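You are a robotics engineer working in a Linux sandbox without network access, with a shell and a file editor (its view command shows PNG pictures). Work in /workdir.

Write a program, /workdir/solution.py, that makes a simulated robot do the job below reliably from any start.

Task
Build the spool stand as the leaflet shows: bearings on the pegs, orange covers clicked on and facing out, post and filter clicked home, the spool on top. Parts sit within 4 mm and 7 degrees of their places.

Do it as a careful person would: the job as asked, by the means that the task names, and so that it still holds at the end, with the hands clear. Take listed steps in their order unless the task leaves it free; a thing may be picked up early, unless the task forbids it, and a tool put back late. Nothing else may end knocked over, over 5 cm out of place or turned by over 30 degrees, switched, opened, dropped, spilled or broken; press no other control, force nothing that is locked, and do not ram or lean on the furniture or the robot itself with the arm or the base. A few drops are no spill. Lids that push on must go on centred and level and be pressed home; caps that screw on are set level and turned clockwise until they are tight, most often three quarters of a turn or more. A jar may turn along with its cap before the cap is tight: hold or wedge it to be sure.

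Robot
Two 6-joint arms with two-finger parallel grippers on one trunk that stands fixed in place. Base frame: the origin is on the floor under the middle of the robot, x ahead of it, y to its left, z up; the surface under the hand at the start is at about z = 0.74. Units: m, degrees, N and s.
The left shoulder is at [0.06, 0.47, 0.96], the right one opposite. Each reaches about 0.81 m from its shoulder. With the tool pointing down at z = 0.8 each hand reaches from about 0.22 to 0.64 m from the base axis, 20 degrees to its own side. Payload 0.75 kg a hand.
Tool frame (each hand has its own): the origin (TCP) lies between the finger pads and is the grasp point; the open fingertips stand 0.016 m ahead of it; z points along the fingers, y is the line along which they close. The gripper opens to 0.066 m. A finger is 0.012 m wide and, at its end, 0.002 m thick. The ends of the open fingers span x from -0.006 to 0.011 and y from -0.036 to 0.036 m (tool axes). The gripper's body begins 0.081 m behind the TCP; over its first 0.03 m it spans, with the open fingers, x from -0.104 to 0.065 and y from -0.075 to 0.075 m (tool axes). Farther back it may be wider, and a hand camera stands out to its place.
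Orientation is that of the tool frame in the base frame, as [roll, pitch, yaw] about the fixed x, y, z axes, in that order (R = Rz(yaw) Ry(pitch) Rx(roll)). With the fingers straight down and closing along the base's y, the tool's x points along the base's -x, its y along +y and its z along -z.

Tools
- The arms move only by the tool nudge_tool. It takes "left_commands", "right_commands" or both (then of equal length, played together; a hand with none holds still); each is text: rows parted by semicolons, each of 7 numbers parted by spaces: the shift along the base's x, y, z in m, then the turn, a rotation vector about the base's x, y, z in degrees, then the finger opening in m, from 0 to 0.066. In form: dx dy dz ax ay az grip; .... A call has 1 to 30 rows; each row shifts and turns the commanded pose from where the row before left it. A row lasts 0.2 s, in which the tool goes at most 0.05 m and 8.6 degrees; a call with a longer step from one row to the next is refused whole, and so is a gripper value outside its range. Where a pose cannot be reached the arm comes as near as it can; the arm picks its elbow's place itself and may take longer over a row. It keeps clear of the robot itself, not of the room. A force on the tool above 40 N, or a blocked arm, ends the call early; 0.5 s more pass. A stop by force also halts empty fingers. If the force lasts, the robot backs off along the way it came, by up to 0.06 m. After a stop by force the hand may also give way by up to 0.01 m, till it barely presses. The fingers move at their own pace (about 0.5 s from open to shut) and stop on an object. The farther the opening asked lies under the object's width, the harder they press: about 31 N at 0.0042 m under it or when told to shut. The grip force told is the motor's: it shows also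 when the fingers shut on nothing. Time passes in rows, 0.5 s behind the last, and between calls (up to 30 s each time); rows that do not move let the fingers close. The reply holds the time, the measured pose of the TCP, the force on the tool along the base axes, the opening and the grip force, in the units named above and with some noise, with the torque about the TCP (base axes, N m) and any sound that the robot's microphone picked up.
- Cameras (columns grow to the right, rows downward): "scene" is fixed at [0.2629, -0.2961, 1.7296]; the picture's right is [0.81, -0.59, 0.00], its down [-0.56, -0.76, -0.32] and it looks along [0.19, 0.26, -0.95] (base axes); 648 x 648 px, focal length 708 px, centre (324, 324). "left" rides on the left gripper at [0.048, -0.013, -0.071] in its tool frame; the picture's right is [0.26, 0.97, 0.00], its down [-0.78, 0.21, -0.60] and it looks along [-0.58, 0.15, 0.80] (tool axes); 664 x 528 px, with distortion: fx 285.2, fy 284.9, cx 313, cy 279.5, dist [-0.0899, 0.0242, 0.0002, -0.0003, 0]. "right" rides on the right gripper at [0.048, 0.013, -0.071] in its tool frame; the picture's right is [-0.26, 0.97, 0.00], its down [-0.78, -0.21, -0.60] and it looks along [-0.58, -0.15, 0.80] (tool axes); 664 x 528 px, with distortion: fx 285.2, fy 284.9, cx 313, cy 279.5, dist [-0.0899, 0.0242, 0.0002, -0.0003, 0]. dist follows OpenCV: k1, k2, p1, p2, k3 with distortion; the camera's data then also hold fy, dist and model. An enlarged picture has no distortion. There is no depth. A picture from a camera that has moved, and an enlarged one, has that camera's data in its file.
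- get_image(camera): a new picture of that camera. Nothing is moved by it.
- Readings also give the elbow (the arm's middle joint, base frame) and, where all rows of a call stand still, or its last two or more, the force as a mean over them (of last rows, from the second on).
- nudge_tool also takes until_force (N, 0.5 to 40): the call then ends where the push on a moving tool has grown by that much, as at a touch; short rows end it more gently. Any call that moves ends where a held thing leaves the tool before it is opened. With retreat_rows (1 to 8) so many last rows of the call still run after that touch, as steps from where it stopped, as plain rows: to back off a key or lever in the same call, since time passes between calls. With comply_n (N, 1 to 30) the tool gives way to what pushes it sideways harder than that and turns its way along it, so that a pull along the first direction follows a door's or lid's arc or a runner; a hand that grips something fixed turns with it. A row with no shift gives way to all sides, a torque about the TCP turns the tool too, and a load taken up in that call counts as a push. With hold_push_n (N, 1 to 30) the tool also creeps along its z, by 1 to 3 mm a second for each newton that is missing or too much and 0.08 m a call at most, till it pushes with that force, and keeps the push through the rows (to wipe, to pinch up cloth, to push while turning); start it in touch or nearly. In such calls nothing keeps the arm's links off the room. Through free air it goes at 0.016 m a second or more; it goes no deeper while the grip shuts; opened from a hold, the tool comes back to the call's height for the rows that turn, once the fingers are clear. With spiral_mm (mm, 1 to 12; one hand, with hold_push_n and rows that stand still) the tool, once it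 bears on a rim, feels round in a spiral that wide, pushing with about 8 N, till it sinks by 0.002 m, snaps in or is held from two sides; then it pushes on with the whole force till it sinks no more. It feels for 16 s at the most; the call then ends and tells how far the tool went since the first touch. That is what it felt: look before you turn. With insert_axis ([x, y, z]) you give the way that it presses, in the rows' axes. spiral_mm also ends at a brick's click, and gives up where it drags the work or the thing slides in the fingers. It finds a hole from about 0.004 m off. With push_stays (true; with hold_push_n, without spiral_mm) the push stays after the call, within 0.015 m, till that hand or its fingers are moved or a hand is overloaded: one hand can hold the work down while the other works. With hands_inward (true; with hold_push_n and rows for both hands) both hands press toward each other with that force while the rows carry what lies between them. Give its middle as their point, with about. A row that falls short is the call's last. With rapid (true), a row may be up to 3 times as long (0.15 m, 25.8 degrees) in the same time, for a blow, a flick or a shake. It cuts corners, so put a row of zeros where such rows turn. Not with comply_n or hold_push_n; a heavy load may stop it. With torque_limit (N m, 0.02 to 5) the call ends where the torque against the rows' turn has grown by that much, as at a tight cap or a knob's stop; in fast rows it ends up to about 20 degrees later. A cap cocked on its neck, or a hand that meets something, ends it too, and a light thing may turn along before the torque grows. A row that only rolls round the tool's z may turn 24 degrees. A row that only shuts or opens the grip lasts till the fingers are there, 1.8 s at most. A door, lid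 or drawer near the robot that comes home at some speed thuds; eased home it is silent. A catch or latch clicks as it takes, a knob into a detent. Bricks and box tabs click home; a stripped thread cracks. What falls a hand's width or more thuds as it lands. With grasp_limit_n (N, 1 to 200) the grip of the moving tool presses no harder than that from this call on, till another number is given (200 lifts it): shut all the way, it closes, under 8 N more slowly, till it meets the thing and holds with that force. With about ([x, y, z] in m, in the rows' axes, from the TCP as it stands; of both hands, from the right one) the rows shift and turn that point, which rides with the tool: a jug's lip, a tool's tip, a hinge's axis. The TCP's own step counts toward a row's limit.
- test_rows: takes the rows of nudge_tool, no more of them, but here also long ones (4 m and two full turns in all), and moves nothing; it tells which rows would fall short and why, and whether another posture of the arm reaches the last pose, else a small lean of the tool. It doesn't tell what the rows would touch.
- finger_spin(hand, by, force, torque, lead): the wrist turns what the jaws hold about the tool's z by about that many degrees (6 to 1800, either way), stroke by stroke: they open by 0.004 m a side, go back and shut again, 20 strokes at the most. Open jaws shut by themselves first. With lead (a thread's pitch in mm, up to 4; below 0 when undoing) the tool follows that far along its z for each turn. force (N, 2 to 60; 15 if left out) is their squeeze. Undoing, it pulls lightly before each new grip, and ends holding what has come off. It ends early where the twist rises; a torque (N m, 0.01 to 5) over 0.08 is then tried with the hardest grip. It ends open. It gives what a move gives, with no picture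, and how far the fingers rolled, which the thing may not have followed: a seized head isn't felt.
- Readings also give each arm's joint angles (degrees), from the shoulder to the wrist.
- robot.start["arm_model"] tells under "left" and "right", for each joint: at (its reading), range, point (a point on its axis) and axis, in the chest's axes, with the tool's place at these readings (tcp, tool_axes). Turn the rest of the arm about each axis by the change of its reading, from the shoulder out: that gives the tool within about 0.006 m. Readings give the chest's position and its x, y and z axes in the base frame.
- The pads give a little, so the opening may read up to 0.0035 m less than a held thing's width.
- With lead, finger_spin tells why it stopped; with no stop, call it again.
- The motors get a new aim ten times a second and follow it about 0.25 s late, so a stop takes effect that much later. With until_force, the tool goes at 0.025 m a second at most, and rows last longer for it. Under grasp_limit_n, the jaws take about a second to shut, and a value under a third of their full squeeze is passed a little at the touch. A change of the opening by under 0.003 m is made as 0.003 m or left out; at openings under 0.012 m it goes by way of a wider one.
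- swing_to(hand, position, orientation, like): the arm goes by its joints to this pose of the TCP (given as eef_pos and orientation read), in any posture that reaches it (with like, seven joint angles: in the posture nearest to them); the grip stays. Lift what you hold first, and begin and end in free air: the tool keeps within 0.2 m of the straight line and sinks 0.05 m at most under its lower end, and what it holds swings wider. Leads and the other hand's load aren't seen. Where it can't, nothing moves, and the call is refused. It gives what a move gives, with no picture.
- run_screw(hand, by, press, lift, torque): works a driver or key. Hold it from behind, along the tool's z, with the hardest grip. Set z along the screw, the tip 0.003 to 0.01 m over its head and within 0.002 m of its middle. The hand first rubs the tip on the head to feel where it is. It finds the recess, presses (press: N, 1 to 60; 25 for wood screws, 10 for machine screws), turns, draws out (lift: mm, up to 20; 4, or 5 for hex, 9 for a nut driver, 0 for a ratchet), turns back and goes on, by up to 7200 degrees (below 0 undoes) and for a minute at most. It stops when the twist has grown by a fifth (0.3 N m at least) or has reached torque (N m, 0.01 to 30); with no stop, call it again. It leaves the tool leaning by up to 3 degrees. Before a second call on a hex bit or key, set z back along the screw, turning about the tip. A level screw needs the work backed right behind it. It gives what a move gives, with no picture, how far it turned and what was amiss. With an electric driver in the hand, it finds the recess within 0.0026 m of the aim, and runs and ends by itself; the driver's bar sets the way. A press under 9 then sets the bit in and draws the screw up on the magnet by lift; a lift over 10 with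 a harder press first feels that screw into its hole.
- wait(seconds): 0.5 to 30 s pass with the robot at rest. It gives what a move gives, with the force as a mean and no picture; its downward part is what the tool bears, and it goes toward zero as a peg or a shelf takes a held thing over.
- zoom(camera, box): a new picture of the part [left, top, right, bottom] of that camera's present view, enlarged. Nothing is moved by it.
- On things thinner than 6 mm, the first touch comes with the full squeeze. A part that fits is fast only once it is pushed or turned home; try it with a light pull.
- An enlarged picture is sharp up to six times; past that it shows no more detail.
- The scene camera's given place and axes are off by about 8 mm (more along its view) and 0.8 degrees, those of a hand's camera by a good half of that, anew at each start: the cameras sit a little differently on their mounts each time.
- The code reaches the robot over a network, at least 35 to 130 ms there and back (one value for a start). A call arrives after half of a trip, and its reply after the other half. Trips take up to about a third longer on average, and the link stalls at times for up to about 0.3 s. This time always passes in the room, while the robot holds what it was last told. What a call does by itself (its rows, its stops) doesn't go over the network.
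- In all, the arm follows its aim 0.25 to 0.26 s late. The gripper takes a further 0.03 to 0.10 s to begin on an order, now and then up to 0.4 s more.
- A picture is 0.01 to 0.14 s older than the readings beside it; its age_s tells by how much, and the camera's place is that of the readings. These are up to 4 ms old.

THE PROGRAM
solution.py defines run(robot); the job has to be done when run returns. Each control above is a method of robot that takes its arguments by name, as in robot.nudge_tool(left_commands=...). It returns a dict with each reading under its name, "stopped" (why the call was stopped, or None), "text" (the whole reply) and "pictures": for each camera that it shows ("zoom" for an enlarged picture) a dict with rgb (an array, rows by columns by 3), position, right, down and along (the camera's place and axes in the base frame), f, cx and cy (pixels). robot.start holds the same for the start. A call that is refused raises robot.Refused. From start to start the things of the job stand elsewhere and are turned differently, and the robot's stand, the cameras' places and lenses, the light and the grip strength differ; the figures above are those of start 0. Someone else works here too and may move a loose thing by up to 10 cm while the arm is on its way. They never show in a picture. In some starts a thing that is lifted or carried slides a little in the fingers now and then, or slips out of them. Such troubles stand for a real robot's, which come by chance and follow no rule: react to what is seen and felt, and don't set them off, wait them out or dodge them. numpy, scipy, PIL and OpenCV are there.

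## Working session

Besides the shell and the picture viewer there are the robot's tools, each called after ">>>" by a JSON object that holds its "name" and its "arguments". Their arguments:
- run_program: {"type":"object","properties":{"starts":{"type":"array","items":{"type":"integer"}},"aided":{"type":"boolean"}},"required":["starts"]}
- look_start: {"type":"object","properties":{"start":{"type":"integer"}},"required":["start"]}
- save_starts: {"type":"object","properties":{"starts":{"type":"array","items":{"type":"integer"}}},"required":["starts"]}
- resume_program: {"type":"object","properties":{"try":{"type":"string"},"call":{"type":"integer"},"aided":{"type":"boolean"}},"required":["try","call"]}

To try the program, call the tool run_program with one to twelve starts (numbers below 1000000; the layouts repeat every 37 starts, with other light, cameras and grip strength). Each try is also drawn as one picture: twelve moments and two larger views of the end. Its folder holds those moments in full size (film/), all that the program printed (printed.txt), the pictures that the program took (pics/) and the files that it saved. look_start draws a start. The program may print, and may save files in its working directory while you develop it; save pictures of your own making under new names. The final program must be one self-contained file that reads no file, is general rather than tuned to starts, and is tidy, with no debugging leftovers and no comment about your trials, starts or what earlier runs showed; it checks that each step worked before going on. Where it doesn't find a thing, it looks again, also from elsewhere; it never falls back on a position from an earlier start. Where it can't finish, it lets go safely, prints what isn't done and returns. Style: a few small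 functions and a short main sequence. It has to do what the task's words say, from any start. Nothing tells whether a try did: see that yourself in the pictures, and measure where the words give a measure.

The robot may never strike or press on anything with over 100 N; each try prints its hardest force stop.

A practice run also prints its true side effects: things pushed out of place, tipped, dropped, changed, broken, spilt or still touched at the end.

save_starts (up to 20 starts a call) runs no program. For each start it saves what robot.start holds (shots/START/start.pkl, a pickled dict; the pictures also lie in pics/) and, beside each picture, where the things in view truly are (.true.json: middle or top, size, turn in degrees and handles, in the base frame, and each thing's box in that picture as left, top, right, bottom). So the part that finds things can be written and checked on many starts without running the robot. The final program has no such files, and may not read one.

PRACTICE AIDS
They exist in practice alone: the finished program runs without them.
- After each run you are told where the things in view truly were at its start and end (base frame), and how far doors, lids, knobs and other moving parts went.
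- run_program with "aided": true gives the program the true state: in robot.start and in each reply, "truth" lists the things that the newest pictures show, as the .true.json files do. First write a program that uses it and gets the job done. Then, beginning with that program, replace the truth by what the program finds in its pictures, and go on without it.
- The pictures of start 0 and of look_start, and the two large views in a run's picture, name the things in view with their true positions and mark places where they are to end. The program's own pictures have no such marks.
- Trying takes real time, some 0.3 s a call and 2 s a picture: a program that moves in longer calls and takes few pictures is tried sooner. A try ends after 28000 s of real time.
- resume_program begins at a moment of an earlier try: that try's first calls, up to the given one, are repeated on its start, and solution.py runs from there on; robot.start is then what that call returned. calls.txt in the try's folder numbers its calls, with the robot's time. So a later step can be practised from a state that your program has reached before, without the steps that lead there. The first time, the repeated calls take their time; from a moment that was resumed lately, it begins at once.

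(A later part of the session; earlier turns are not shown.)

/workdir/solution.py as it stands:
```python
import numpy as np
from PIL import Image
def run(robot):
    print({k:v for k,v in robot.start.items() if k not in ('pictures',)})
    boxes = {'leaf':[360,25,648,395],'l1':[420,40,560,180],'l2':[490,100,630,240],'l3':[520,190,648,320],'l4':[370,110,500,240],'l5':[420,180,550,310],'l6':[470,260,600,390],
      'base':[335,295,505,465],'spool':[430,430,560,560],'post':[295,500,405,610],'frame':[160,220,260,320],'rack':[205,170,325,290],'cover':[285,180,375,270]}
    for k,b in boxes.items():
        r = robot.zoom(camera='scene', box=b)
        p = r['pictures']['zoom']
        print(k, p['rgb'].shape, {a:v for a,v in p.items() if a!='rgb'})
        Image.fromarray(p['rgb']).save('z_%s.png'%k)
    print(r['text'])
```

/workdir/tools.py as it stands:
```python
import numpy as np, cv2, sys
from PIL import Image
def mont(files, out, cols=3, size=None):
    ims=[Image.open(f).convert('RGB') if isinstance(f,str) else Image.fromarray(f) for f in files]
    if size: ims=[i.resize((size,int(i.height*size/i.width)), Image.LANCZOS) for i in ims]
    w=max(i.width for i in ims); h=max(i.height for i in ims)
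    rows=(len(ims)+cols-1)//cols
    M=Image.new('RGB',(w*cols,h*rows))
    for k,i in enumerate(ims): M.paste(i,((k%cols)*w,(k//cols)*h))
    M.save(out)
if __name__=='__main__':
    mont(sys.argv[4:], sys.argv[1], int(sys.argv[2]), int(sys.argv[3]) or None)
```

```bash
cd /workdir; cat > v/lay.py <<'EOF'
import json,pickle,glob,numpy as np
for s in range(20):
    seen={}
    for c in ('scene','left','right'):
        for t in json.load(open(f'shots/{s}/pics/000_{c}.true.json'))['things']:
            seen[(t['name'],tuple(t['centre']))]=t
    st=pickle.load(open(f'shots/{s}/start.pkl','rb'))
    print(s, 'cam',st['pictures']['scene']['position'], st['pictures']['scene']['along'], st['pictures']['scene']['f'],'chest',st['chest position'], st['left_eef_pos'], st['arm_model']['left']['point'][1])
    print('   ',' | '.join('%s %.2f %.2f %d'%(k[0].split()[-1],k[1][0],k[1][1],t['yaw']) for k,t in sorted(seen.items()) if k[0] not in('ball bearing','post holder','spool chock')), 'z',[t['foot_top_z'][0] for k,t in seen.items() if k[0]=='stand base'], {t['tilt'] for k,t in seen.items() if k[0] in('frame cover','roller frame')})
    if s==0: S0={k[0]:t['size'] for k,t in seen.items()}
    for k,t in seen.items():
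        if k[0] not in S0 or t['size']!=S0[k[0]]: print('     DIFF',t)
EOF
python3 v/lay.py; python3 tools.py v/a.png 4 490 $(for i in 1 2 3 4 5 6 7 8 9 10 11 12; do echo shots/$i/pics/000_scene.png; done)
```

```text
0 cam [ 0.2629 -0.2961  1.7296] [ 0.1907  0.2604 -0.9465] 707.5 chest [-0.0001, 0.0, 0.96] [0.3174, 0.1561, 1.0536] [0.06, 0.47, 0.0]
    rack 0.49 0.17 -96 | filter 0.35 -0.31 4 | cover 0.36 0.33 -129 | cover 0.58 0.10 -58 | post 0.28 -0.29 -121 | frame 0.37 0.16 -85 | frame 0.40 -0.02 -68 | spool 0.51 -0.36 8 | base 0.53 -0.17 -180 z [0.74] {0}
1 cam [ 0.2607 -0.711   1.4282] [ 0.2436  0.6932 -0.6783] 702.5 chest [0.0, 0.0001, 0.9599] [0.359, 0.2133, 0.9981] [0.06, 0.47, 0.0]
    rack 0.51 0.18 -68 | filter 0.29 -0.35 174 | cover 0.35 0.13 154 | cover 0.50 -0.01 170 | post 0.32 -0.26 -97 | gun 0.41 0.55 10 | frame 0.31 -0.11 -16 | frame 0.32 0.32 -98 | spool 0.43 -0.36 17 | base 0.53 -0.16 177 z [0.74] {0}
     DIFF {'name': 'red tape gun', 'centre': [0.414, 0.549, 0.769], 'size': [0.307, 0.125, 0.058], 'yaw': 10.0, 'tilt': 0, 'foot_top_z': [0.74, 0.798], 'handles': [[0.325, 0.516, 0.769]]}
2 cam [-0.2463  0.3632  1.8522] [ 0.5164 -0.3982 -0.7581] 890.2 chest [-0.0, -0.0, 0.9601] [0.2737, 0.0918, 1.0814] [0.06, 0.47, 0.0]
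    rack 0.42 0.04 -86 | filter 0.39 -0.52 115 | cover 0.33 0.07 -92 | cover 0.34 -0.24 -30 | post 0.34 -0.36 -127 | frame 0.46 0.25 -86 | frame 0.57 -0.04 105 | spool 0.57 -0.40 -18 | base 0.51 -0.24 97 z [0.74] {0}
3 cam [ 0.3014 -0.9264  1.3765] [ 0.1761  0.7721 -0.6106] 668.8 chest [0.0, 0.0, 0.9602] [0.2869, 0.0199, 1.0352] [0.06, 0.47, 0.0]
    rack 0.48 -0.11 -69 | filter 0.31 -0.52 108 | cover 0.38 0.16 70 | cover 0.64 -0.06 -87 | post 0.37 -0.45 -99 | frame 0.50 0.08 -102 | frame 0.62 -0.30 -106 | spool 0.49 -0.52 27 | base 0.43 -0.30 -88 z [0.74] {0}
4 cam [ 0.0447 -1.142   1.5818] [ 0.2321  0.7693 -0.5952] 826.3 chest [0.0, 0.0001, 0.9601] [0.2775, 0.0793, 1.0752] [0.06, 0.47, 0.0]
    rack 0.39 0.05 -110 | filter 0.32 -0.18 -169 | cover 0.24 0.12 89 | cover 0.25 -0.16 -84 | post 0.29 -0.34 -74 | leaflet 0.77 -0.18 -93 | frame 0.47 0.24 -131 | frame 0.56 0.03 -13 | spool 0.39 -0.48 -36 | base 0.47 -0.20 148 z [0.74] {0}
     DIFF {'name': 'leaflet', 'centre': [0.773, -0.185, 0.873], 'size': [0.42, 0.193, 0.265], 'yaw': -93.0, 'tilt': 0, 'foot_top_z': [0.74, 1.005], 'box': [271, 309, 607, 565]}
5 cam [0.4184 0.5525 1.6042] [ 0.0378 -0.5348 -0.8441] 666.5 chest [0.0001, 0.0001, 0.9599] [0.3265, 0.1337, 0.9923] [0.06, 0.47, 0.0]
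    rack 0.53 0.13 -87 | filter 0.37 -0.43 101 | cover 0.28 -0.01 86 | cover 0.30 0.19 -23 | post 0.31 -0.29 -87 | frame 0.38 0.03 50 | frame 0.51 0.33 -69 | spool 0.46 -0.28 -10 | base 0.45 -0.14 -82 z [0.74] {0}
6 cam [ 0.1981 -0.8081  1.4598] [ 0.2966  0.6443 -0.7049] 791.0 chest [-0.0001, -0.0, 0.9601] [0.3441, 0.0746, 1.0169] [0.06, 0.47, 0.0]
    rack 0.54 -0.02 -76 | filter 0.29 -0.33 -61 | cover 0.30 -0.20 55 | cover 0.34 -0.05 81 | post 0.37 -0.45 -80 | gun 0.41 0.40 10 | frame 0.30 0.15 -144 | frame 0.42 -0.06 -85 | spool 0.51 -0.48 19 | base 0.51 -0.27 17 z [0.74] {0}
     DIFF {'name': 'red tape gun', 'centre': [0.414, 0.399, 0.769], 'size': [0.307, 0.125, 0.058], 'yaw': 10.0, 'tilt': 0, 'foot_top_z': [0.74, 0.798], 'handles': [[0.325, 0.366, 0.769]]}
7 cam [ 0.4406 -1.1672  1.6494] [-0.0269  0.7384 -0.6739] 883.4 chest [0.0001, 0.0001, 0.9601] [0.2878, -0.006, 1.0379] [0.06, 0.47, 0.0]
    rack 0.47 -0.04 -85 | filter 0.55 -0.49 -27 | cover 0.28 -0.06 120 | cover 0.51 -0.28 -104 | post 0.30 -0.45 -76 | leaflet 0.76 -0.26 -72 | frame 0.39 -0.04 -87 | frame 0.41 0.14 -30 | spool 0.43 -0.47 -6 | base 0.35 -0.26 8 z [0.74] {0}
     DIFF {'name': 'leaflet', 'centre': [0.76, -0.262, 0.873], 'size': [0.42, 0.193, 0.265], 'yaw': -72.0, 'tilt': 0, 'foot_top_z': [0.74, 1.005], 'box': [292, 272, 621, 538]}
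8 cam [ 0.1257 -0.7508  1.3989] [ 0.3669  0.6841 -0.6304] 813.7 chest [-0.0001, 0.0, 0.96] [0.2775, 0.0801, 1.0808] [0.06, 0.47, 0.0]
    rack 0.51 0.07 -90 | filter 0.29 -0.17 -148 | cover 0.30 0.06 85 | cover 0.44 0.19 -98 | post 0.32 -0.28 -87 | frame 0.39 0.02 157 | frame 0.57 0.08 80 | spool 0.37 -0.42 16 | base 0.49 -0.17 33 z [0.74] {0}
9 cam [ 0.0971 -0.7672  1.3906] [ 0.4073  0.6343 -0.6571] 796.5 chest [-0.0001, 0.0001, 0.9599] [0.2615, 0.1236, 1.0817] [0.06, 0.47, 0.0]
    rack 0.50 0.06 -89 | filter 0.31 -0.44 102 | cover 0.31 -0.09 -80 | cover 0.41 0.28 11 | post 0.27 -0.20 -83 | leaflet 0.73 -0.22 -92 | frame 0.38 0.05 12 | frame 0.66 0.15 94 | spool 0.52 -0.35 1 | base 0.47 -0.19 -121 z [0.74] {0}
     DIFF {'name': 'leaflet', 'centre': [0.734, -0.224, 0.873], 'size': [0.42, 0.193, 0.265], 'yaw': -92.0, 'tilt': 0, 'foot_top_z': [0.74, 1.005], 'box': [225, 288, 569, 537]}
10 cam [0.1765 0.7491 1.797 ] [ 0.2066 -0.6347 -0.7446] 890.2 chest [0.0001, 0.0, 0.96] [0.3351, 0.1083, 0.9801] [0.06, 0.47, 0.0]
    rack 0.51 0.04 -91 | filter 0.29 -0.28 88 | cover 0.33 0.19 -114 | cover 0.41 0.01 -167 | post 0.32 -0.40 -94 | gun 0.46 0.40 10 | frame 0.35 -0.14 -20 | frame 0.37 -0.29 -80 | spool 0.38 -0.52 16 | base 0.54 -0.25 23 z [0.74] {0}
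     DIFF {'name': 'red tape gun', 'centre': [0.464, 0.399, 0.769], 'size': [0.307, 0.125, 0.058], 'yaw': 10.0, 'tilt': 0, 'foot_top_z': [0.74, 0.798], 'handles': [[0.375, 0.366, 0.769]]}
11 cam [0.3503 1.151  1.3633] [ 0.0037 -0.9001 -0.4357] 856.7 chest [0.0001, -0.0, 0.9599] [0.3438, 0.2377, 1.0723] [0.06, 0.47, 0.0]
    rack 0.49 0.15 -90 | filter 0.40 -0.25 -16 | cover 0.30 0.20 150 | cover 0.39 0.09 51 | post 0.30 -0.28 -96 | frame 0.54 0.34 112 | frame 0.55 0.09 94 | spool 0.47 -0.33 -1 | base 0.38 -0.12 89 z [0.74] {0}
12 cam [-0.0698  0.5857  1.8454] [ 0.3605 -0.5198 -0.7745] 890.2 chest [0.0002, -0.0, 0.9599] [0.3338, 0.1128, 1.032] [0.06, 0.47, 0.0]
    rack 0.54 0.08 -99 | filter 0.31 -0.51 134 | cover 0.24 0.09 96 | cover 0.28 -0.16 -63 | post 0.27 -0.37 -95 | gun 0.41 0.45 10 | frame 0.38 -0.02 99 | frame 0.42 0.17 136 | spool 0.44 -0.40 10 | base 0.48 -0.21 138 z [0.74] {0}
     DIFF {'name': 'red tape gun', 'centre': [0.414, 0.449, 0.769], 'size': [0.307, 0.125, 0.058], 'yaw': 10.0, 'tilt': 0, 'foot_top_z': [0.74, 0.798], 'handles': [[0.325, 0.416, 0.769]]}
13 cam [ 0.1116 -0.7063  1.3474] [ 0.4121  0.6787 -0.6079] 643.3 chest [-0.0002, 0.0002, 0.9602] [0.4242, 0.2181, 0.985] [0.06, 0.47, 0.0]
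    rack 0.58 0.15 -69 | filter 0.28 -0.34 57 | cover 0.38 0.03 -177 | cover 0.43 0.21 94 | post 0.28 -0.24 -72 | gun 0.41 0.55 10 | frame 0.44 0.36 176 | frame 0.59 -0.11 171 | spool 0.44 -0.34 -9 | base 0.42 -0.11 3 z [0.74] {0}
     DIFF {'name': 'red tape gun', 'centre': [0.414, 0.549, 0.769], 'size': [0.307, 0.125, 0.058], 'yaw': 10.0, 'tilt': 0, 'foot_top_z': [0.74, 0.798], 'handles': [[0.325, 0.516, 0.769]]}
14 cam [0.1924 0.5504 1.533 ] [ 0.1959 -0.6471 -0.7368] 687.1 chest [-0.0, -0.0001, 0.96] [0.3751, 0.1824, 0.9891] [0.06, 0.47, 0.0]
    rack 0.46 0.13 -113 | filter 0.31 -0.25 -36 | cover 0.31 0.12 65 | cover 0.35 -0.02 -100 | post 0.33 -0.35 -98 | gun 0.46 0.50 10 | frame 0.35 -0.16 -18 | frame 0.58 0.25 -98 | spool 0.54 -0.42 11 | base 0.56 -0.17 -1 z [0.74] {0}
     DIFF {'name': 'red tape gun', 'centre': [0.464, 0.499, 0.769], 'size': [0.307, 0.125, 0.058], 'yaw': 10.0, 'tilt': 0, 'foot_top_z': [0.74, 0.798], 'handles': [[0.375, 0.466, 0.769]]}
15 cam [ 0.0561 -0.8969  1.8155] [ 0.2837  0.5637 -0.7757] 890.2 chest [-0.0001, 0.0001, 0.9602] [0.384, 0.1622, 0.9784] [0.06, 0.47, 0.0]
    rack 0.56 0.06 -120 | filter 0.36 -0.53 -27 | cover 0.34 -0.16 -142 | cover 0.50 0.26 55 | post 0.30 -0.29 -97 | gun 0.46 0.50 10 | frame 0.38 0.16 127 | frame 0.41 -0.02 -133 | spool 0.45 -0.43 25 | base 0.53 -0.20 94 z [0.74] {0}
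     DIFF {'name': 'red tape gun', 'centre': [0.464, 0.499, 0.769], 'size': [0.307, 0.125, 0.058], 'yaw': 10.0, 'tilt': 0, 'foot_top_z': [0.74, 0.798], 'handles': [[0.375, 0.466, 0.769]]}
16 cam [-0.1439 -1.0881  1.5645] [ 0.4467  0.701  -0.556 ] 806.4 chest [-0.0002, -0.0, 0.9597] [0.3516, -0.0054, 0.9534] [0.06, 0.47, 0.0]
    rack 0.57 -0.08 -108 | filter 0.35 -0.25 83 | cover 0.33 -0.01 -173 | cover 0.34 -0.13 29 | post 0.45 -0.42 -95 | leaflet 0.77 -0.30 -82 | frame 0.46 -0.14 -118 | frame 0.58 0.16 2 | spool 0.55 -0.52 -5 | base 0.48 -0.29 85 z [0.74] {0}
     DIFF {'name': 'leaflet', 'centre': [0.772, -0.302, 0.873], 'size': [0.42, 0.193, 0.265], 'yaw': -82.0, 'tilt': 0, 'foot_top_z': [0.74, 1.005], 'box': [302, 280, 647, 539]}
17 cam [-0.2683  0.1761  1.4009] [ 0.6945 -0.4231 -0.582 ] 691.4 chest [0.0002, -0.0, 0.96] [0.281, 0.067, 1.0703] [0.06, 0.47, 0.0]
    rack 0.53 0.03 -94 | filter 0.31 -0.64 147 | cover 0.27 0.10 -109 | cover 0.43 0.05 -9 | post 0.34 -0.46 -71 | leaflet 0.76 -0.21 -73 | frame 0.30 -0.19 -89 | frame 0.40 -0.09 -86 | spool 0.46 -0.48 28 | base 0.48 -0.29 166 z [0.74] {0}
     DIFF {'name': 'leaflet', 'centre': [0.758, -0.211, 0.873], 'size': [0.42, 0.193, 0.265], 'yaw': -73.0, 'tilt': 0, 'foot_top_z': [0.74, 1.005], 'box': [300, 266, 665, 540]}
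18 cam [-0.0388 -0.0987  2.0766] [ 0.3445 -0.0044 -0.9388] 890.2 chest [0.0001, -0.0, 0.96] [0.3949, 0.1314, 0.9546] [0.06, 0.47, 0.0]
    rack 0.55 0.05 -82 | filter 0.31 -0.43 -178 | cover 0.34 0.16 129 | cover 0.34 -0.07 14 | post 0.45 -0.43 -58 | gun 0.46 0.45 10 | frame 0.44 0.17 102 | frame 0.47 -0.04 -96 | spool 0.60 -0.42 -18 | base 0.42 -0.23 90 z [0.74] {0}
     DIFF {'name': 'red tape gun', 'centre': [0.464, 0.449, 0.769], 'size': [0.307, 0.125, 0.058], 'yaw': 10.0, 'tilt': 0, 'foot_top_z': [0.74, 0.798], 'handles': [[0.375, 0.416, 0.769]]}
19 cam [ 0.1418 -0.7621  1.4557] [ 0.292   0.6562 -0.6958] 778.9 chest [0.0001, 0.0, 0.9601] [0.3855, 0.1574, 0.9776] [0.06, 0.47, 0.0]
    rack 0.52 0.11 -96 | filter 0.38 -0.46 125 | cover 0.28 0.11 -106 | cover 0.30 -0.10 -173 | post 0.30 -0.20 -95 | leaflet 0.70 -0.12 -91 | frame 0.26 0.28 -85 | frame 0.40 0.14 -80 | spool 0.44 -0.33 -4 | base 0.49 -0.17 179 z [0.74] {0}
     DIFF {'name': 'leaflet', 'centre': [0.698, -0.12, 0.873], 'size': [0.42, 0.193, 0.265], 'yaw': -91.0, 'tilt': 0, 'foot_top_z': [0.74, 1.005], 'box': [263, 276, 540, 502]}
```

View /workdir/v/a.png

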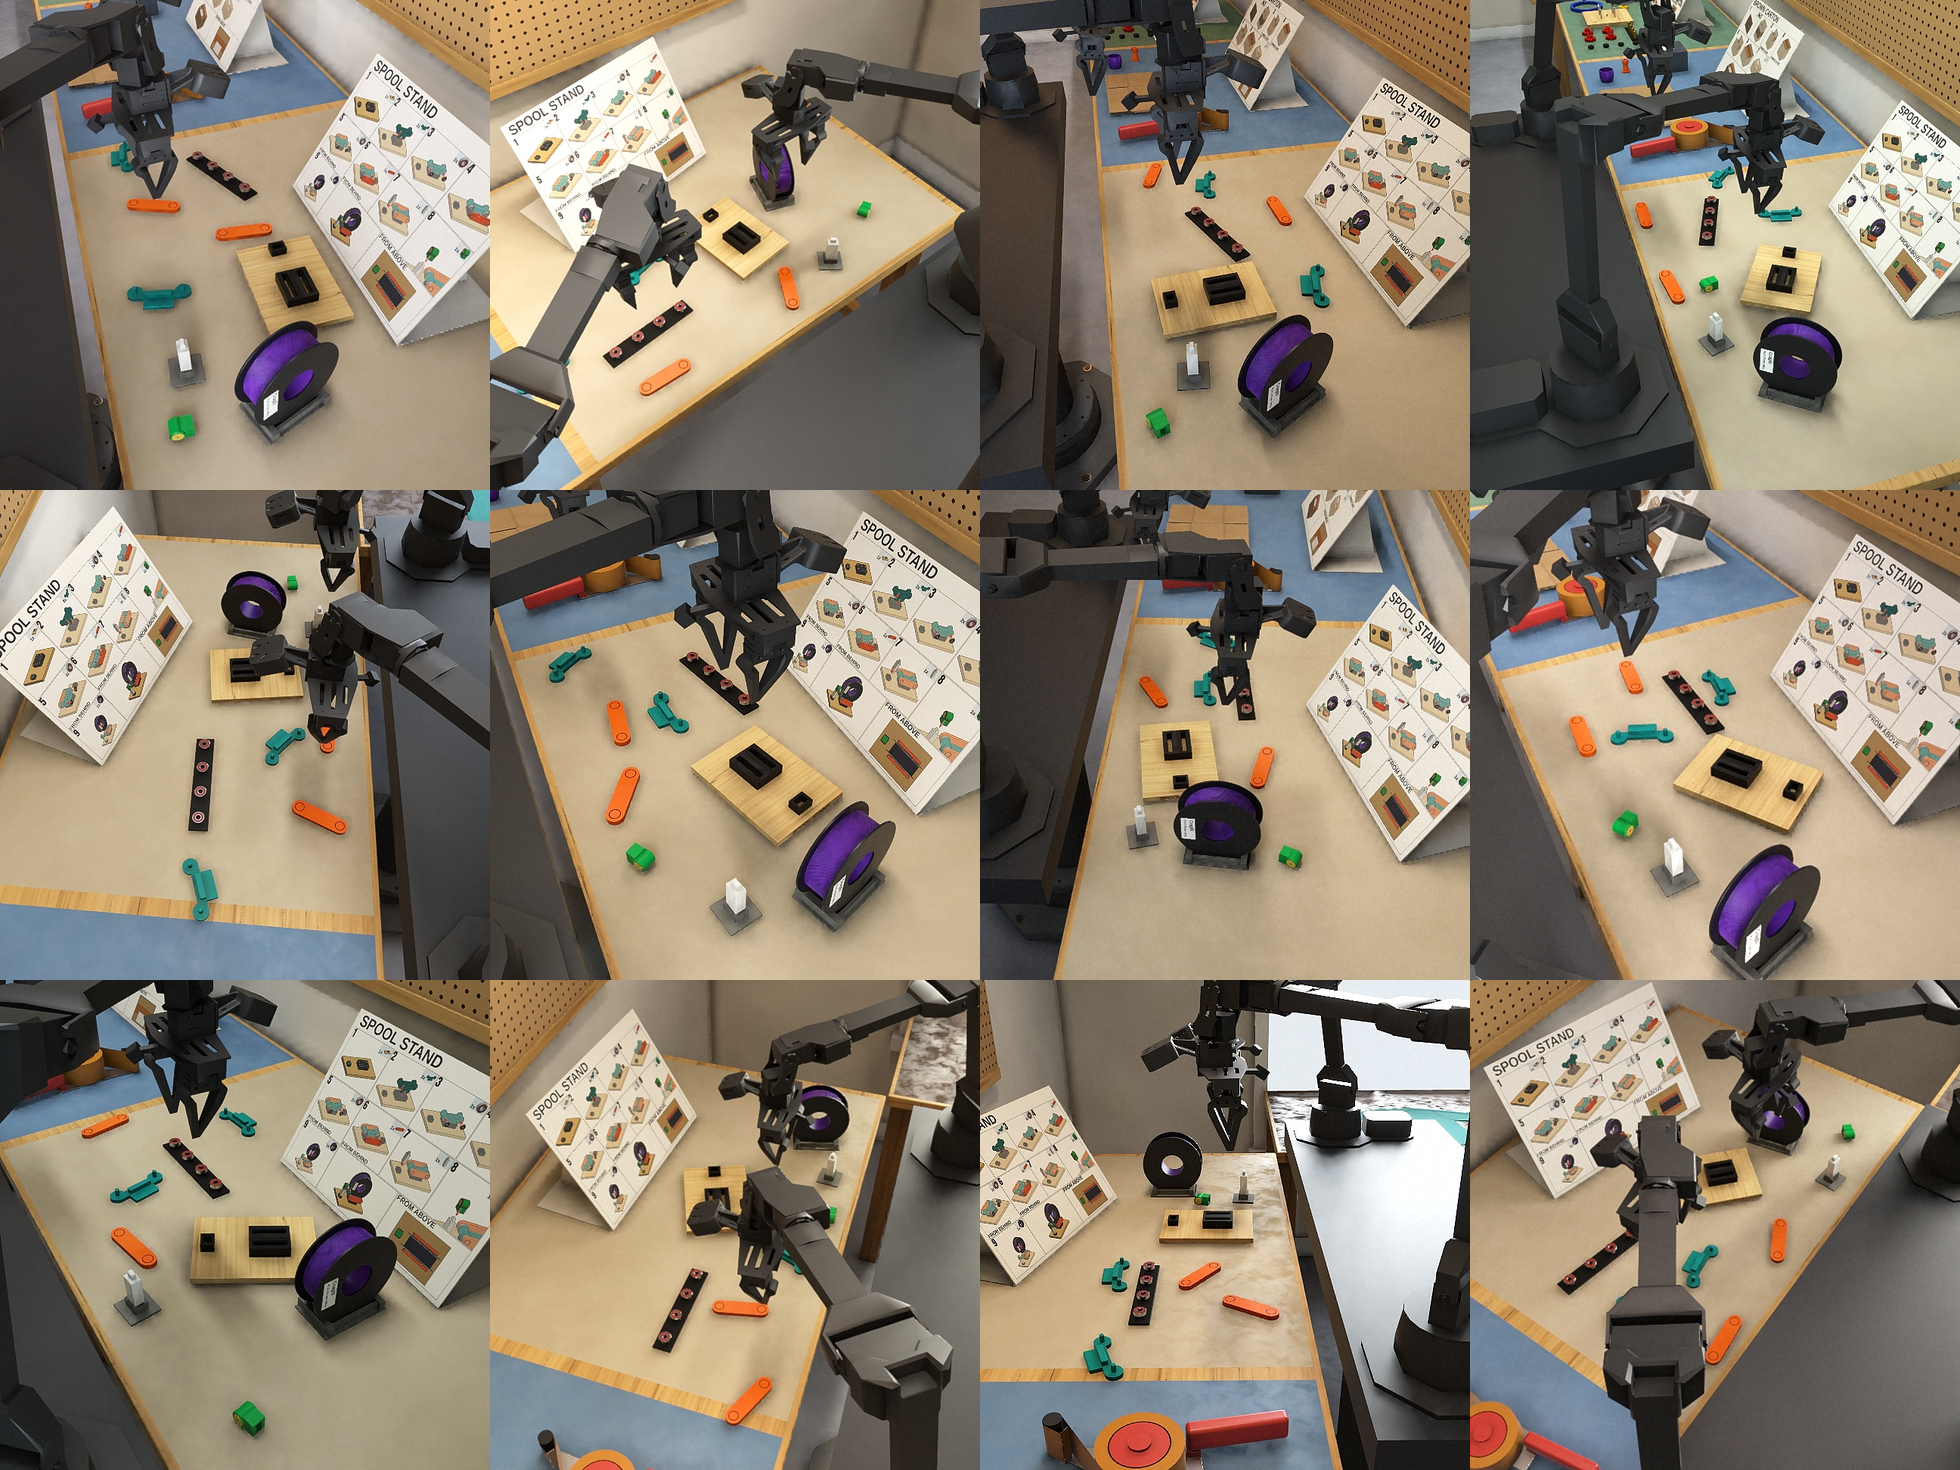

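```bash
cd /workdir; mkdir -p dev; cat > dev/basic.py <<'EOF'
import numpy as np, pickle, time
from scipy.spatial.transform import Rotation as Rot
from PIL import Image
def T_of(p,R):
    T=np.eye(4); T[:3,:3]=R; T[:3,3]=p; return T
def read(r,h): return T_of(r[h+'_eef_pos'],Rot.from_euler('xyz',r[h+'_orientation'],degrees=True).as_matrix())
def down(yaw=0,tilt=0,roll=0):
    # yaw: direction of -x tool ; tilt: fingers lean toward that direction
    return (Rot.from_euler('z',yaw,degrees=True)*Rot.from_euler('y',-tilt,degrees=True)*Rot.from_euler('x',roll,degrees=True)).as_matrix()@np.diag([-1,1,-1.])
class A:
    def __init__(s,robot):
        s.r=robot; s.last=robot.start; s.cmd={h:read(s.last,h) for h in('left','right')}; s.g={'left':.066,'right':.066}; s.log=[]
    def move(s,h,p=None,R=None,g=None,step=.04,ang=8,rest=0,**kw):
        T=s.cmd[h]; p=T[:3,3] if p is None else np.array(p,float); R=T[:3,:3] if R is None else R
        if g is not None: s.g[h]=g
        d=p-T[:3,3]; w=Rot.from_matrix(R@T[:3,:3].T).as_rotvec(degrees=True)
        n=int(max(1,np.ceil(np.linalg.norm(d)/step),np.ceil(np.linalg.norm(w)/ang)))
        rows=[' '.join('%.5f'%v for v in (*d/n,*w/n,s.g[h]))]*n+['0 0 0 0 0 0 %.4f'%s.g[h]]*rest
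        while rows:
            t=time.time()
            s.last=s.r.nudge_tool(**{h+'_commands':';'.join(rows[:30])},**kw); rows=rows[30:]
            if s.last['stopped']: print('STOP',s.last['stopped']); break
        s.cmd[h]=T_of(p,R); s.show(h); return s.last
    def show(s,h):
        M=read(s.last,h); T=s.cmd[h]
        print('t%.1f'%s.last['t'],h,'cmd',T[:3,3].round(4),'err mm',((M-T)[:3,3]*1e3).round(1),'deg',Rot.from_matrix(M[:3,:3]@T[:3,:3].T).as_rotvec(degrees=True).round(1),'F',s.last[h+'_ft_force'],'w',s.last[h+'_width'],s.last[h+'_gripper_force'],'q',s.last[h+'_joint angles'],list(s.last.get('pictures',{})))
    def snap(s,cam,name,box=None):
        r=s.r.zoom(camera=cam,box=box) if box else s.r.get_image(camera=cam)
        s.last=r; s.log.append((name,cam,r)); p=r['pictures']['zoom' if box else cam]
        Image.fromarray(p['rgb']).save(name+'.png'); return p
    def dump(s): pickle.dump(s.log,open('log.pkl','wb'))
EOF
cat dev/basic.py > solution.py; cat >> solution.py <<'EOF'
def run(robot):
    a=A(robot)
    r=a.move('right',[.47,-.2,.92],down(0,0)); print(r['text']); print(list(r))
    a.move('right',rest=2)
    a.move('right',rest=2)
    a.snap('right','b0'); a.snap('right','b0z',[0,0,664,528]); a.snap('right','b0z2',[200,150,430,380])
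    for k in range(6): a.move('right',a.cmd['right'][:3,3]+[.001,0,0])
    for k in range(6): a.move('right',a.cmd['right'][:3,3]+[0,.001,0])
    for k in range(6): a.move('right',a.cmd['right'][:3,3]+[0,0,-.001])
    for k in range(6): a.move('right',a.cmd['right'][:3,3]+[0,0,.001])
    a.move('right',[.50,-.2,.85],down(0,0))
    a.snap('right','b1'); a.snap('right','b1z',[60,0,600,528]);
    for g in (.05,.03,.01,0):
        a.move('right',g=g); a.snap('right','g%d'%(g*1000))
    a.dump()
EOF
```

```text
(no output)
```

>>> {"name": "run_program", "arguments": {"starts": [0], "aided": true}}

```text
start 0: the program ran to its end; ended at 29 s after 41 calls; force stops 0; side effects: none; picture: runs/003_start0/film.png
truly, at the start (base frame, m): stand base middle [0.531, -0.173, 0.756], turned -180.0 degrees; roller frame middle [0.403, -0.016, 0.75], turned -68.0 degrees; ball bearing middle [0.494, 0.248, 0.755], turned -96.0 degrees; ball bearing middle [0.489, 0.196, 0.755], turned -96.0 degrees; roller frame middle [0.367, 0.158, 0.75], turned -85.0 degrees; ball bearing middle [0.484, 0.144, 0.755], turned -96.0 degrees; ball bearing middle [0.478, 0.092, 0.755], turned -96.0 degrees; small spool middle [0.506, -0.36, 0.817], turned 8.0 degrees; frame cover middle [0.36, 0.328, 0.744], turned -129.0 degrees; frame cover middle [0.581, 0.099, 0.744], turned -58.0 degrees; guide post middle [0.277, -0.291, 0.78], turned -121.0 degrees; dust filter middle [0.352, -0.311, 0.751], turned 4.0 degrees; bearing rack middle [0.486, 0.17, 0.748], turned -96.0 degrees; post holder middle [0.277, -0.291, 0.749], turned -121.0 degrees; spool chock middle [0.506, -0.36, 0.75], turned -82.0 degrees
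truly, at the end (base frame, m): stand base middle [0.531, -0.173, 0.756], turned -180.0 degrees; roller frame middle [0.403, -0.016, 0.75], turned -68.0 degrees; ball bearing middle [0.494, 0.248, 0.755], turned -96.0 degrees; ball bearing middle [0.489, 0.196, 0.755], turned -96.0 degrees; roller frame middle [0.367, 0.158, 0.75], turned -85.0 degrees; ball bearing middle [0.484, 0.144, 0.755], turned -96.0 degrees; ball bearing middle [0.478, 0.092, 0.755], turned -96.0 degrees; small spool middle [0.506, -0.36, 0.817], turned 8.0 degrees; frame cover middle [0.36, 0.328, 0.744], turned -129.0 degrees; frame cover middle [0.581, 0.099, 0.744], turned -58.0 degrees; spool chock middle [0.506, -0.36, 0.75], turned -82.0 degrees; post holder middle [0.277, -0.291, 0.749], turned -121.0 degrees; leaflet middle [0.763, -0.087, 0.873], turned -89.0 degrees; bearing rack middle [0.486, 0.17, 0.748], turned -96.0 degrees
0. ] F [-6.5, -4.3, 0.9] w 0.0659 0.1 q [33.3, 30.6, 0.0, 72.7, 0.2, 76.7, 33.2] []
t16.2 right cmd [ 0.476 -0.194  0.917] err mm [-2.  -3.6  0.6] deg [ 0.   0.2 -0. ] F [-6.6, -4.6, 1.6] w 0.0659 0.1 q [33.3, 30.8, 0.0, 72.7, 0.2, 76.7, 33.2] []
t17.0 right cmd [ 0.476 -0.194  0.916] err mm [-2.  -3.6  1.6] deg [ 0.   0.2 -0. ] F [-5.8, -5.2, 1.0] w 0.0659 0.0 q [33.3, 30.8, 0.0, 72.7, 0.2, 76.7, 33.2] []
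t17.7 right cmd [ 0.476 -0.194  0.915] err mm [-1.5 -3.3  2.4] deg [ 0.1  0.1 -0. ] F [-4.2, -3.7, 1.6] w 0.0659 0.1 q [33.3, 30.8, 0.0, 72.7, 0.2, 76.5, 33.2] []
t18.5 right cmd [ 0.476 -0.194  0.914] err mm [-0.7 -2.7  3.3] deg [ 0.2 -0.1  0. ] F [-0.1, 0.3, 4.8] w 0.0659 0.0 q [33.3, 30.8, 0.0, 72.7, 0.2, 76.3, 33.2] []
t19.2 right cmd [ 0.476 -0.194  0.915] err mm [-0.8 -2.8  1.9] deg [0.2 0.  0. ] F [-5.3, -3.4, 0.7] w 0.0659 0.1 q [33.3, 30.8, 0.0, 72.7, 0.2, 76.3, 33.2] []
t20.0 right cmd [ 0.476 -0.194  0.916] err mm [-0.8 -2.8  0.9] deg [0.2 0.  0. ] F [-5.5, -4.8, 0.7] w 0.0659 0.1 q [33.3, 30.8, 0.0, 72.7, 0.2, 76.3, 33.2] []
t20.8 right cmd [ 0.476 -0.194  0.917] err mm [-0.9 -2.8 -0.1] deg [0.2 0.  0. ] F [-7.2, -5.5, -0.5] w 0.0659 0.0 q [33.3, 30.8, 0.0, 72.7, 0.2, 76.3, 33.2] []
t21.5 right cmd [ 0.476 -0.194  0.918] err mm [-1.2 -3.  -0.8] deg [ 0.1  0.1 -0. ] F [-12.0, -9.0, -1.8] w 0.0659 0.2 q [33.3, 30.9, 0.0, 72.6, 0.2, 76.6, 33.2] []
t22.3 right cmd [ 0.476 -0.194  0.919] err mm [-1.8 -3.2 -1.8] deg [-0.   0.2 -0. ] F [-11.4, -7.7, -2.2] w 0.0659 0.0 q [33.3, 30.9, 0.0, 72.6, 0.2, 76.7, 33.2] []
t23.0 right cmd [ 0.476 -0.194  0.92 ] err mm [-2.1 -3.3 -2.8] deg [-0.   0.3  0. ] F [-9.3, -4.8, -3.1] w 0.0659 0.0 q [33.3, 30.9, 0.0, 72.6, 0.2, 76.8, 33.2] []
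t24.0 right cmd [ 0.5  -0.2   0.85] err mm [-2.6 -4.2  3.5] deg [ 0.2 -0.  -0.1] F [0.2, -0.3, 4.1] w 0.0659 0.1 q [31.2, 37.9, 0.0, 73.0, 0.2, 69.0, 31.1] []
t25.5 right cmd [ 0.5  -0.2   0.85] err mm [-2.8 -3.6  2.5] deg [ 0.4  0.1 -0. ] F [-0.7, 0.5, 3.7] w 0.05 0.0 q [31.2, 38.0, 0.0, 73.0, 0.5, 68.9, 31.0] []
t26.7 right cmd [ 0.5  -0.2   0.85] err mm [-1.9 -3.   2.4] deg [ 0.6 -0.1  0. ] F [1.8, 0.8, 3.9] w 0.03 0.0 q [31.2, 38.0, 0.0, 73.0, 0.5, 68.6, 31.0] []
t27.9 right cmd [ 0.5  -0.2   0.85] err mm [-1.6 -3.5  2.4] deg [ 0.4 -0.2  0. ] F [-2.8, -0.5, 2.2] w 0.0099 0.1 q [31.2, 38.0, 0.0, 73.0, 0.3, 68.6, 31.0] []
t29.1 right cmd [ 0.5  -0.2   0.85] err mm [-2.4 -3.8  1.4] deg [ 0.3 -0.  -0. ] F [-7.8, -4.3, 0.8] w 0.0 24.7 q [31.2, 38.1, 0.0, 73.0, 0.4, 68.8, 31.0] []
```

```bash
cd /workdir; d=$(ls -d runs/* | tail -1); cat $d/printed.txt; ls $d $d/pics; head -5 $d/calls.txt
```

```text
t1.8 right cmd [ 0.47 -0.2   0.92] err mm [-5.1 -6.   0.8] deg [-0.2  0.5 -0.1] F [-10.4, -7.1, -0.1] w 0.0659 0.0 q [33.0, 28.3, 0.0, 76.2, 0.2, 76.1, 33.1] []
t: 1.8
left_eef_pos: [0.3172, 0.1558, 1.0537]
left_orientation: [179.4, -0.5, 179.8]
left_ft_force: [2.3, -2.6, 2.4]
left_moment: [0.12, -0.02, 0.03]
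left_width: 0.0659
left_gripper_force: 0.1
left_joint angles: [50.7, 9.7, 0.0, 78.9, 0.1, 92.3, 50.5]
left_elbow: [0.129, 0.3859, 1.2459]
right_eef_pos: [0.4649, -0.206, 0.9208]
right_orientation: [-179.8, -0.5, 179.9]
right_ft_force: [-10.4, -7.1, -0.1]
right_moment: [-0.27, 0.2, 0.05]
right_width: 0.0659
right_gripper_force: 0.0
right_joint angles: [33.0, 28.3, 0.0, 76.2, 0.2, 76.1, 33.1]
right_elbow: [0.223, -0.3642, 1.196]
right joints allow a turn about the tool's z of: [140.0, -200.0]
chest position: [-0.0001, 0.0, 0.96]
chest axes: [[1.0, 0.0, 0.0], [0.0, 1.0, 0.0], [0.0, 0.0, 1.0]]
['stopped', 'text', 't', 'left_eef_pos', 'left_orientation', 'left_ft_force', 'left_moment', 'left_width', 'left_gripper_force', 'left_joint angles', 'left_elbow', 'right_eef_pos', 'right_orientation', 'right_ft_force', 'right_moment', 'right_width', 'right_gripper_force', 'right_joint angles', 'right_elbow', "right joints allow a turn about the tool's z of", 'chest position', 'chest axes', 'truth', 'pictures']
t2.9 right cmd [ 0.47 -0.2   0.92] err mm [-4.8 -5.7  0.4] deg [-0.1  0.5 -0.1] F [-10.6, -7.4, -0.1] w 0.0659 0.0 q [33.0, 28.4, 0.0, 76.1, 0.2, 76.0, 33.0] []
t4.1 right cmd [ 0.47 -0.2   0.92] err mm [-4.8 -5.7  0.4] deg [-0.1  0.5 -0.1] F [-10.9, -8.0, -0.5] w 0.0659 0.2 q [33.0, 28.4, 0.0, 76.1, 0.2, 76.0, 33.0] []
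t5.6 right cmd [ 0.471 -0.2    0.92 ] err mm [-3.9 -4.7  0. ] deg [-0.1  0.4 -0.1] F [-11.4, -7.2, -0.6] w 0.0659 0.2 q [33.0, 28.8, 0.0, 75.7, 0.2, 76.0, 33.0] []
t6.3 right cmd [ 0.472 -0.2    0.92 ] err mm [-3.3 -3.5  0.4] deg [ 0.1  0.2 -0.1] F [-11.3, -7.7, -2.5] w 0.0659 0.1 q [33.0, 29.0, 0.0, 75.2, 0.2, 76.0, 33.0] []
t7.1 right cmd [ 0.473 -0.2    0.92 ] err mm [-2.9 -2.9  0. ] deg [ 0.1  0.2 -0. ] F [-12.1, -7.9, -2.1] w 0.0659 0.1 q [33.0, 29.3, 0.0, 74.8, 0.2, 76.0, 32.9] []
t7.9 right cmd [ 0.474 -0.2    0.92 ] err mm [-3.4 -2.5 -0.4] deg [ 0.1  0.1 -0. ] F [-11.7, -7.9, -1.6] w 0.0659 0.2 q [33.0, 29.4, 0.0, 74.6, 0.2, 76.1, 32.9] []
t8.6 right cmd [ 0.475 -0.2    0.92 ] err mm [-3.6 -2.2 -0.9] deg [0.1 0.1 0.1] F [-13.3, -7.6, -3.0] w 0.0659 0.1 q [33.0, 29.6, 0.0, 74.4, 0.2, 76.1, 32.8] []
t9.4 right cmd [ 0.476 -0.2    0.92 ] err mm [-3.9 -1.9 -0.5] deg [0.1 0.2 0.1] F [-11.5, -7.8, -2.1] w 0.0659 0.1 q [33.0, 29.7, 0.0, 74.1, 0.2, 76.3, 32.8] []
t10.1 right cmd [ 0.476 -0.199  0.92 ] err mm [-3.5 -2.6 -0.9] deg [0.1 0.2 0.1] F [-13.4, -7.6, -2.0] w 0.0659 0.0 q [33.0, 29.9, 0.0, 73.9, 0.2, 76.3, 32.8] []
t10.9 right cmd [ 0.476 -0.198  0.92 ] err mm [-2.4 -3.  -0.2] deg [0.1 0.1 0.1] F [-12.6, -8.2, -1.6] w 0.0659 0.1 q [33.0, 30.0, 0.0, 73.5, 0.2, 76.5, 32.8] []
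t11.7 right cmd [ 0.476 -0.197  0.92 ] err mm [-1.9 -3.6 -0.5] deg [ 0.1  0.1 -0. ] F [-13.1, -8.6, -2.9] w 0.0659 0.0 q [33.0, 30.3, 0.0, 73.2, 0.2, 76.6, 32.9] []
t12.4 right cmd [ 0.476 -0.196  0.92 ] err mm [-1.8 -4.6 -0.5] deg [ 0.1  0.1 -0. ] F [-13.6, -8.1, -2.4] w 0.0659 0.0 q [33.0, 30.3, 0.0, 73.2, 0.2, 76.6, 32.9] []
t13.2 right cmd [ 0.476 -0.195  0.92 ] err mm [-1.6 -4.7 -1.1] deg [ 0.1  0.1 -0. ] F [-13.2, -7.8, -1.5] w 0.0659 0.1 q [33.0, 30.4, 0.0, 73.1, 0.2, 76.6, 33.0] []
t13.9 right cmd [ 0.476 -0.194  0.92 ] err mm [-2.1 -4.2 -0.6] deg [ 0.1  0.1 -0. ] F [-11.4, -8.2, -2.4] w 0.0659 0.2 q [33.2, 30.5, 0.0, 72.9, 0.2, 76.7, 33.1] []
t14.7 right cmd [ 0.476 -0.194  0.919] err mm [-1.9 -3.6 -0.3] deg [ 0.1  0.1 -0. ] F [-13.0, -8.2, -0.6] w 0.0659 0.2 q [33.3, 30.6, 0.0, 72.7, 0.2, 76.7, 33.2] []
t15.4 right cmd [ 0.476 -0.194  0.918] err mm [-1.9 -3.5  0.7] deg [ 0.1  0.1 -0. ] F [-6.5, -4.3, 0.9] w 0.0659 0.1 q [33.3, 30.6, 0.0, 72.7, 0.2, 76.7, 33.2] []
t16.2 right cmd [ 0.476 -0.194  0.917] err mm [-2.  -3.6  0.6] deg [ 0.   0.2 -0. ] F [-6.6, -4.6, 1.6] w 0.0659 0.1 q [33.3, 30.8, 0.0, 72.7, 0.2, 76.7, 33.2] []
t17.0 right cmd [ 0.476 -0.194  0.916] err mm [-2.  -3.6  1.6] deg [ 0.   0.2 -0. ] F [-5.8, -5.2, 1.0] w 0.0659 0.0 q [33.3, 30.8, 0.0, 72.7, 0.2, 76.7, 33.2] []
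t17.7 right cmd [ 0.476 -0.194  0.915] err mm [-1.5 -3.3  2.4] deg [ 0.1  0.1 -0. ] F [-4.2, -3.7, 1.6] w 0.0659 0.1 q [33.3, 30.8, 0.0, 72.7, 0.2, 76.5, 33.2] []
t18.5 right cmd [ 0.476 -0.194  0.914] err mm [-0.7 -2.7  3.3] deg [ 0.2 -0.1  0. ] F [-0.1, 0.3, 4.8] w 0.0659 0.0 q [33.3, 30.8, 0.0, 72.7, 0.2, 76.3, 33.2] []
t19.2 right cmd [ 0.476 -0.194  0.915] err mm [-0.8 -2.8  1.9] deg [0.2 0.  0. ] F [-5.3, -3.4, 0.7] w 0.0659 0.1 q [33.3, 30.8, 0.0, 72.7, 0.2, 76.3, 33.2] []
t20.0 right cmd [ 0.476 -0.194  0.916] err mm [-0.8 -2.8  0.9] deg [0.2 0.  0. ] F [-5.5, -4.8, 0.7] w 0.0659 0.1 q [33.3, 30.8, 0.0, 72.7, 0.2, 76.3, 33.2] []
t20.8 right cmd [ 0.476 -0.194  0.917] err mm [-0.9 -2.8 -0.1] deg [0.2 0.  0. ] F [-7.2, -5.5, -0.5] w 0.0659 0.0 q [33.3, 30.8, 0.0, 72.7, 0.2, 76.3, 33.2] []
t21.5 right cmd [ 0.476 -0.194  0.918] err mm [-1.2 -3.  -0.8] deg [ 0.1  0.1 -0. ] F [-12.0, -9.0, -1.8] w 0.0659 0.2 q [33.3, 30.9, 0.0, 72.6, 0.2, 76.6, 33.2] []
t22.3 right cmd [ 0.476 -0.194  0.919] err mm [-1.8 -3.2 -1.8] deg [-0.   0.2 -0. ] F [-11.4, -7.7, -2.2] w 0.0659 0.0 q [33.3, 30.9, 0.0, 72.6, 0.2, 76.7, 33.2] []
t23.0 right cmd [ 0.476 -0.194  0.92 ] err mm [-2.1 -3.3 -2.8] deg [-0.   0.3  0. ] F [-9.3, -4.8, -3.1] w 0.0659 0.0 q [33.3, 30.9, 0.0, 72.6, 0.2, 76.8, 33.2] []
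t24.0 right cmd [ 0.5  -0.2   0.85] err mm [-2.6 -4.2  3.5] deg [ 0.2 -0.  -0.1] F [0.2, -0.3, 4.1] w 0.0659 0.1 q [31.2, 37.9, 0.0, 73.0, 0.2, 69.0, 31.1] []
t25.5 right cmd [ 0.5  -0.2   0.85] err mm [-2.8 -3.6  2.5] deg [ 0.4  0.1 -0. ] F [-0.7, 0.5, 3.7] w 0.05 0.0 q [31.2, 38.0, 0.0, 73.0, 0.5, 68.9, 31.0] []
t26.7 right cmd [ 0.5  -0.2   0.85] err mm [-1.9 -3.   2.4] deg [ 0.6 -0.1  0. ] F [1.8, 0.8, 3.9] w 0.03 0.0 q [31.2, 38.0, 0.0, 73.0, 0.5, 68.6, 31.0] []
t27.9 right cmd [ 0.5  -0.2   0.85] err mm [-1.6 -3.5  2.4] deg [ 0.4 -0.2  0. ] F [-2.8, -0.5, 2.2] w 0.0099 0.1 q [31.2, 38.0, 0.0, 73.0, 0.3, 68.6, 31.0] []
t29.1 right cmd [ 0.5  -0.2   0.85] err mm [-2.4 -3.8  1.4] deg [ 0.3 -0.  -0. ] F [-7.8, -4.3, 0.8] w 0.0 24.7 q [31.2, 38.1, 0.0, 73.0, 0.4, 68.8, 31.0] []
runs/003_start0:
b0.png
b0z.png
b0z2.png
b1.png
b1z.png
calls.txt
film
film.png
g0.png
g10.png
g30.png
g50.png
log.pkl
pics
printed.txt
solution.py

runs/003_start0/pics:
000_left.json
000_left.png
000_right.json
000_right.png
000_scene.json
000_scene.png
004_right.json
004_right.png
005_zoom.json
005_zoom.png
006_zoom.json
006_zoom.png
036_right.json
036_right.png
037_zoom.json
037_zoom.png
039_right.json
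039_right.png
042_right.json
042_right.png
044_right.json
044_right.png
046_right.json
046_right.png
1 1.8 s nudge_tool
2 2.9 s nudge_tool
3 4.1 s nudge_tool
4 4.2 s get_image
5 4.4 s zoom
```

```bash
cd /workdir/runs/003_start0; python3 ../../tools.py ../../v/a.png 3 0 b0.png b0z.png b0z2.png b1.png g30.png g0.png; cat pics/005_zoom.json; echo; cat pics/006_zoom.json; python3 -c "
from PIL import Image
for f in ('b0z','b0z2','b1z'): print(Image.open(f+'.png').size)"
```

```text
{"position": [0.4174, -0.1927, 0.991], "right": [0.2567, 0.9665, -0.0042], "down": [0.781, -0.2049, 0.5899], "along": [0.5692, -0.1548, -0.8074], "f": 261.3, "cx": 311.7, "cy": 276.5, "age_s": 0.069}
{"position": [0.4174, -0.1927, 0.991], "right": [0.2567, 0.9665, -0.0042], "down": [0.781, -0.2049, 0.5899], "along": [0.5692, -0.1548, -0.8074], "f": 629.5, "cx": 327.0, "cy": 295.7, "age_s": 0.067}(664, 524)
(664, 524)
(664, 524)
```

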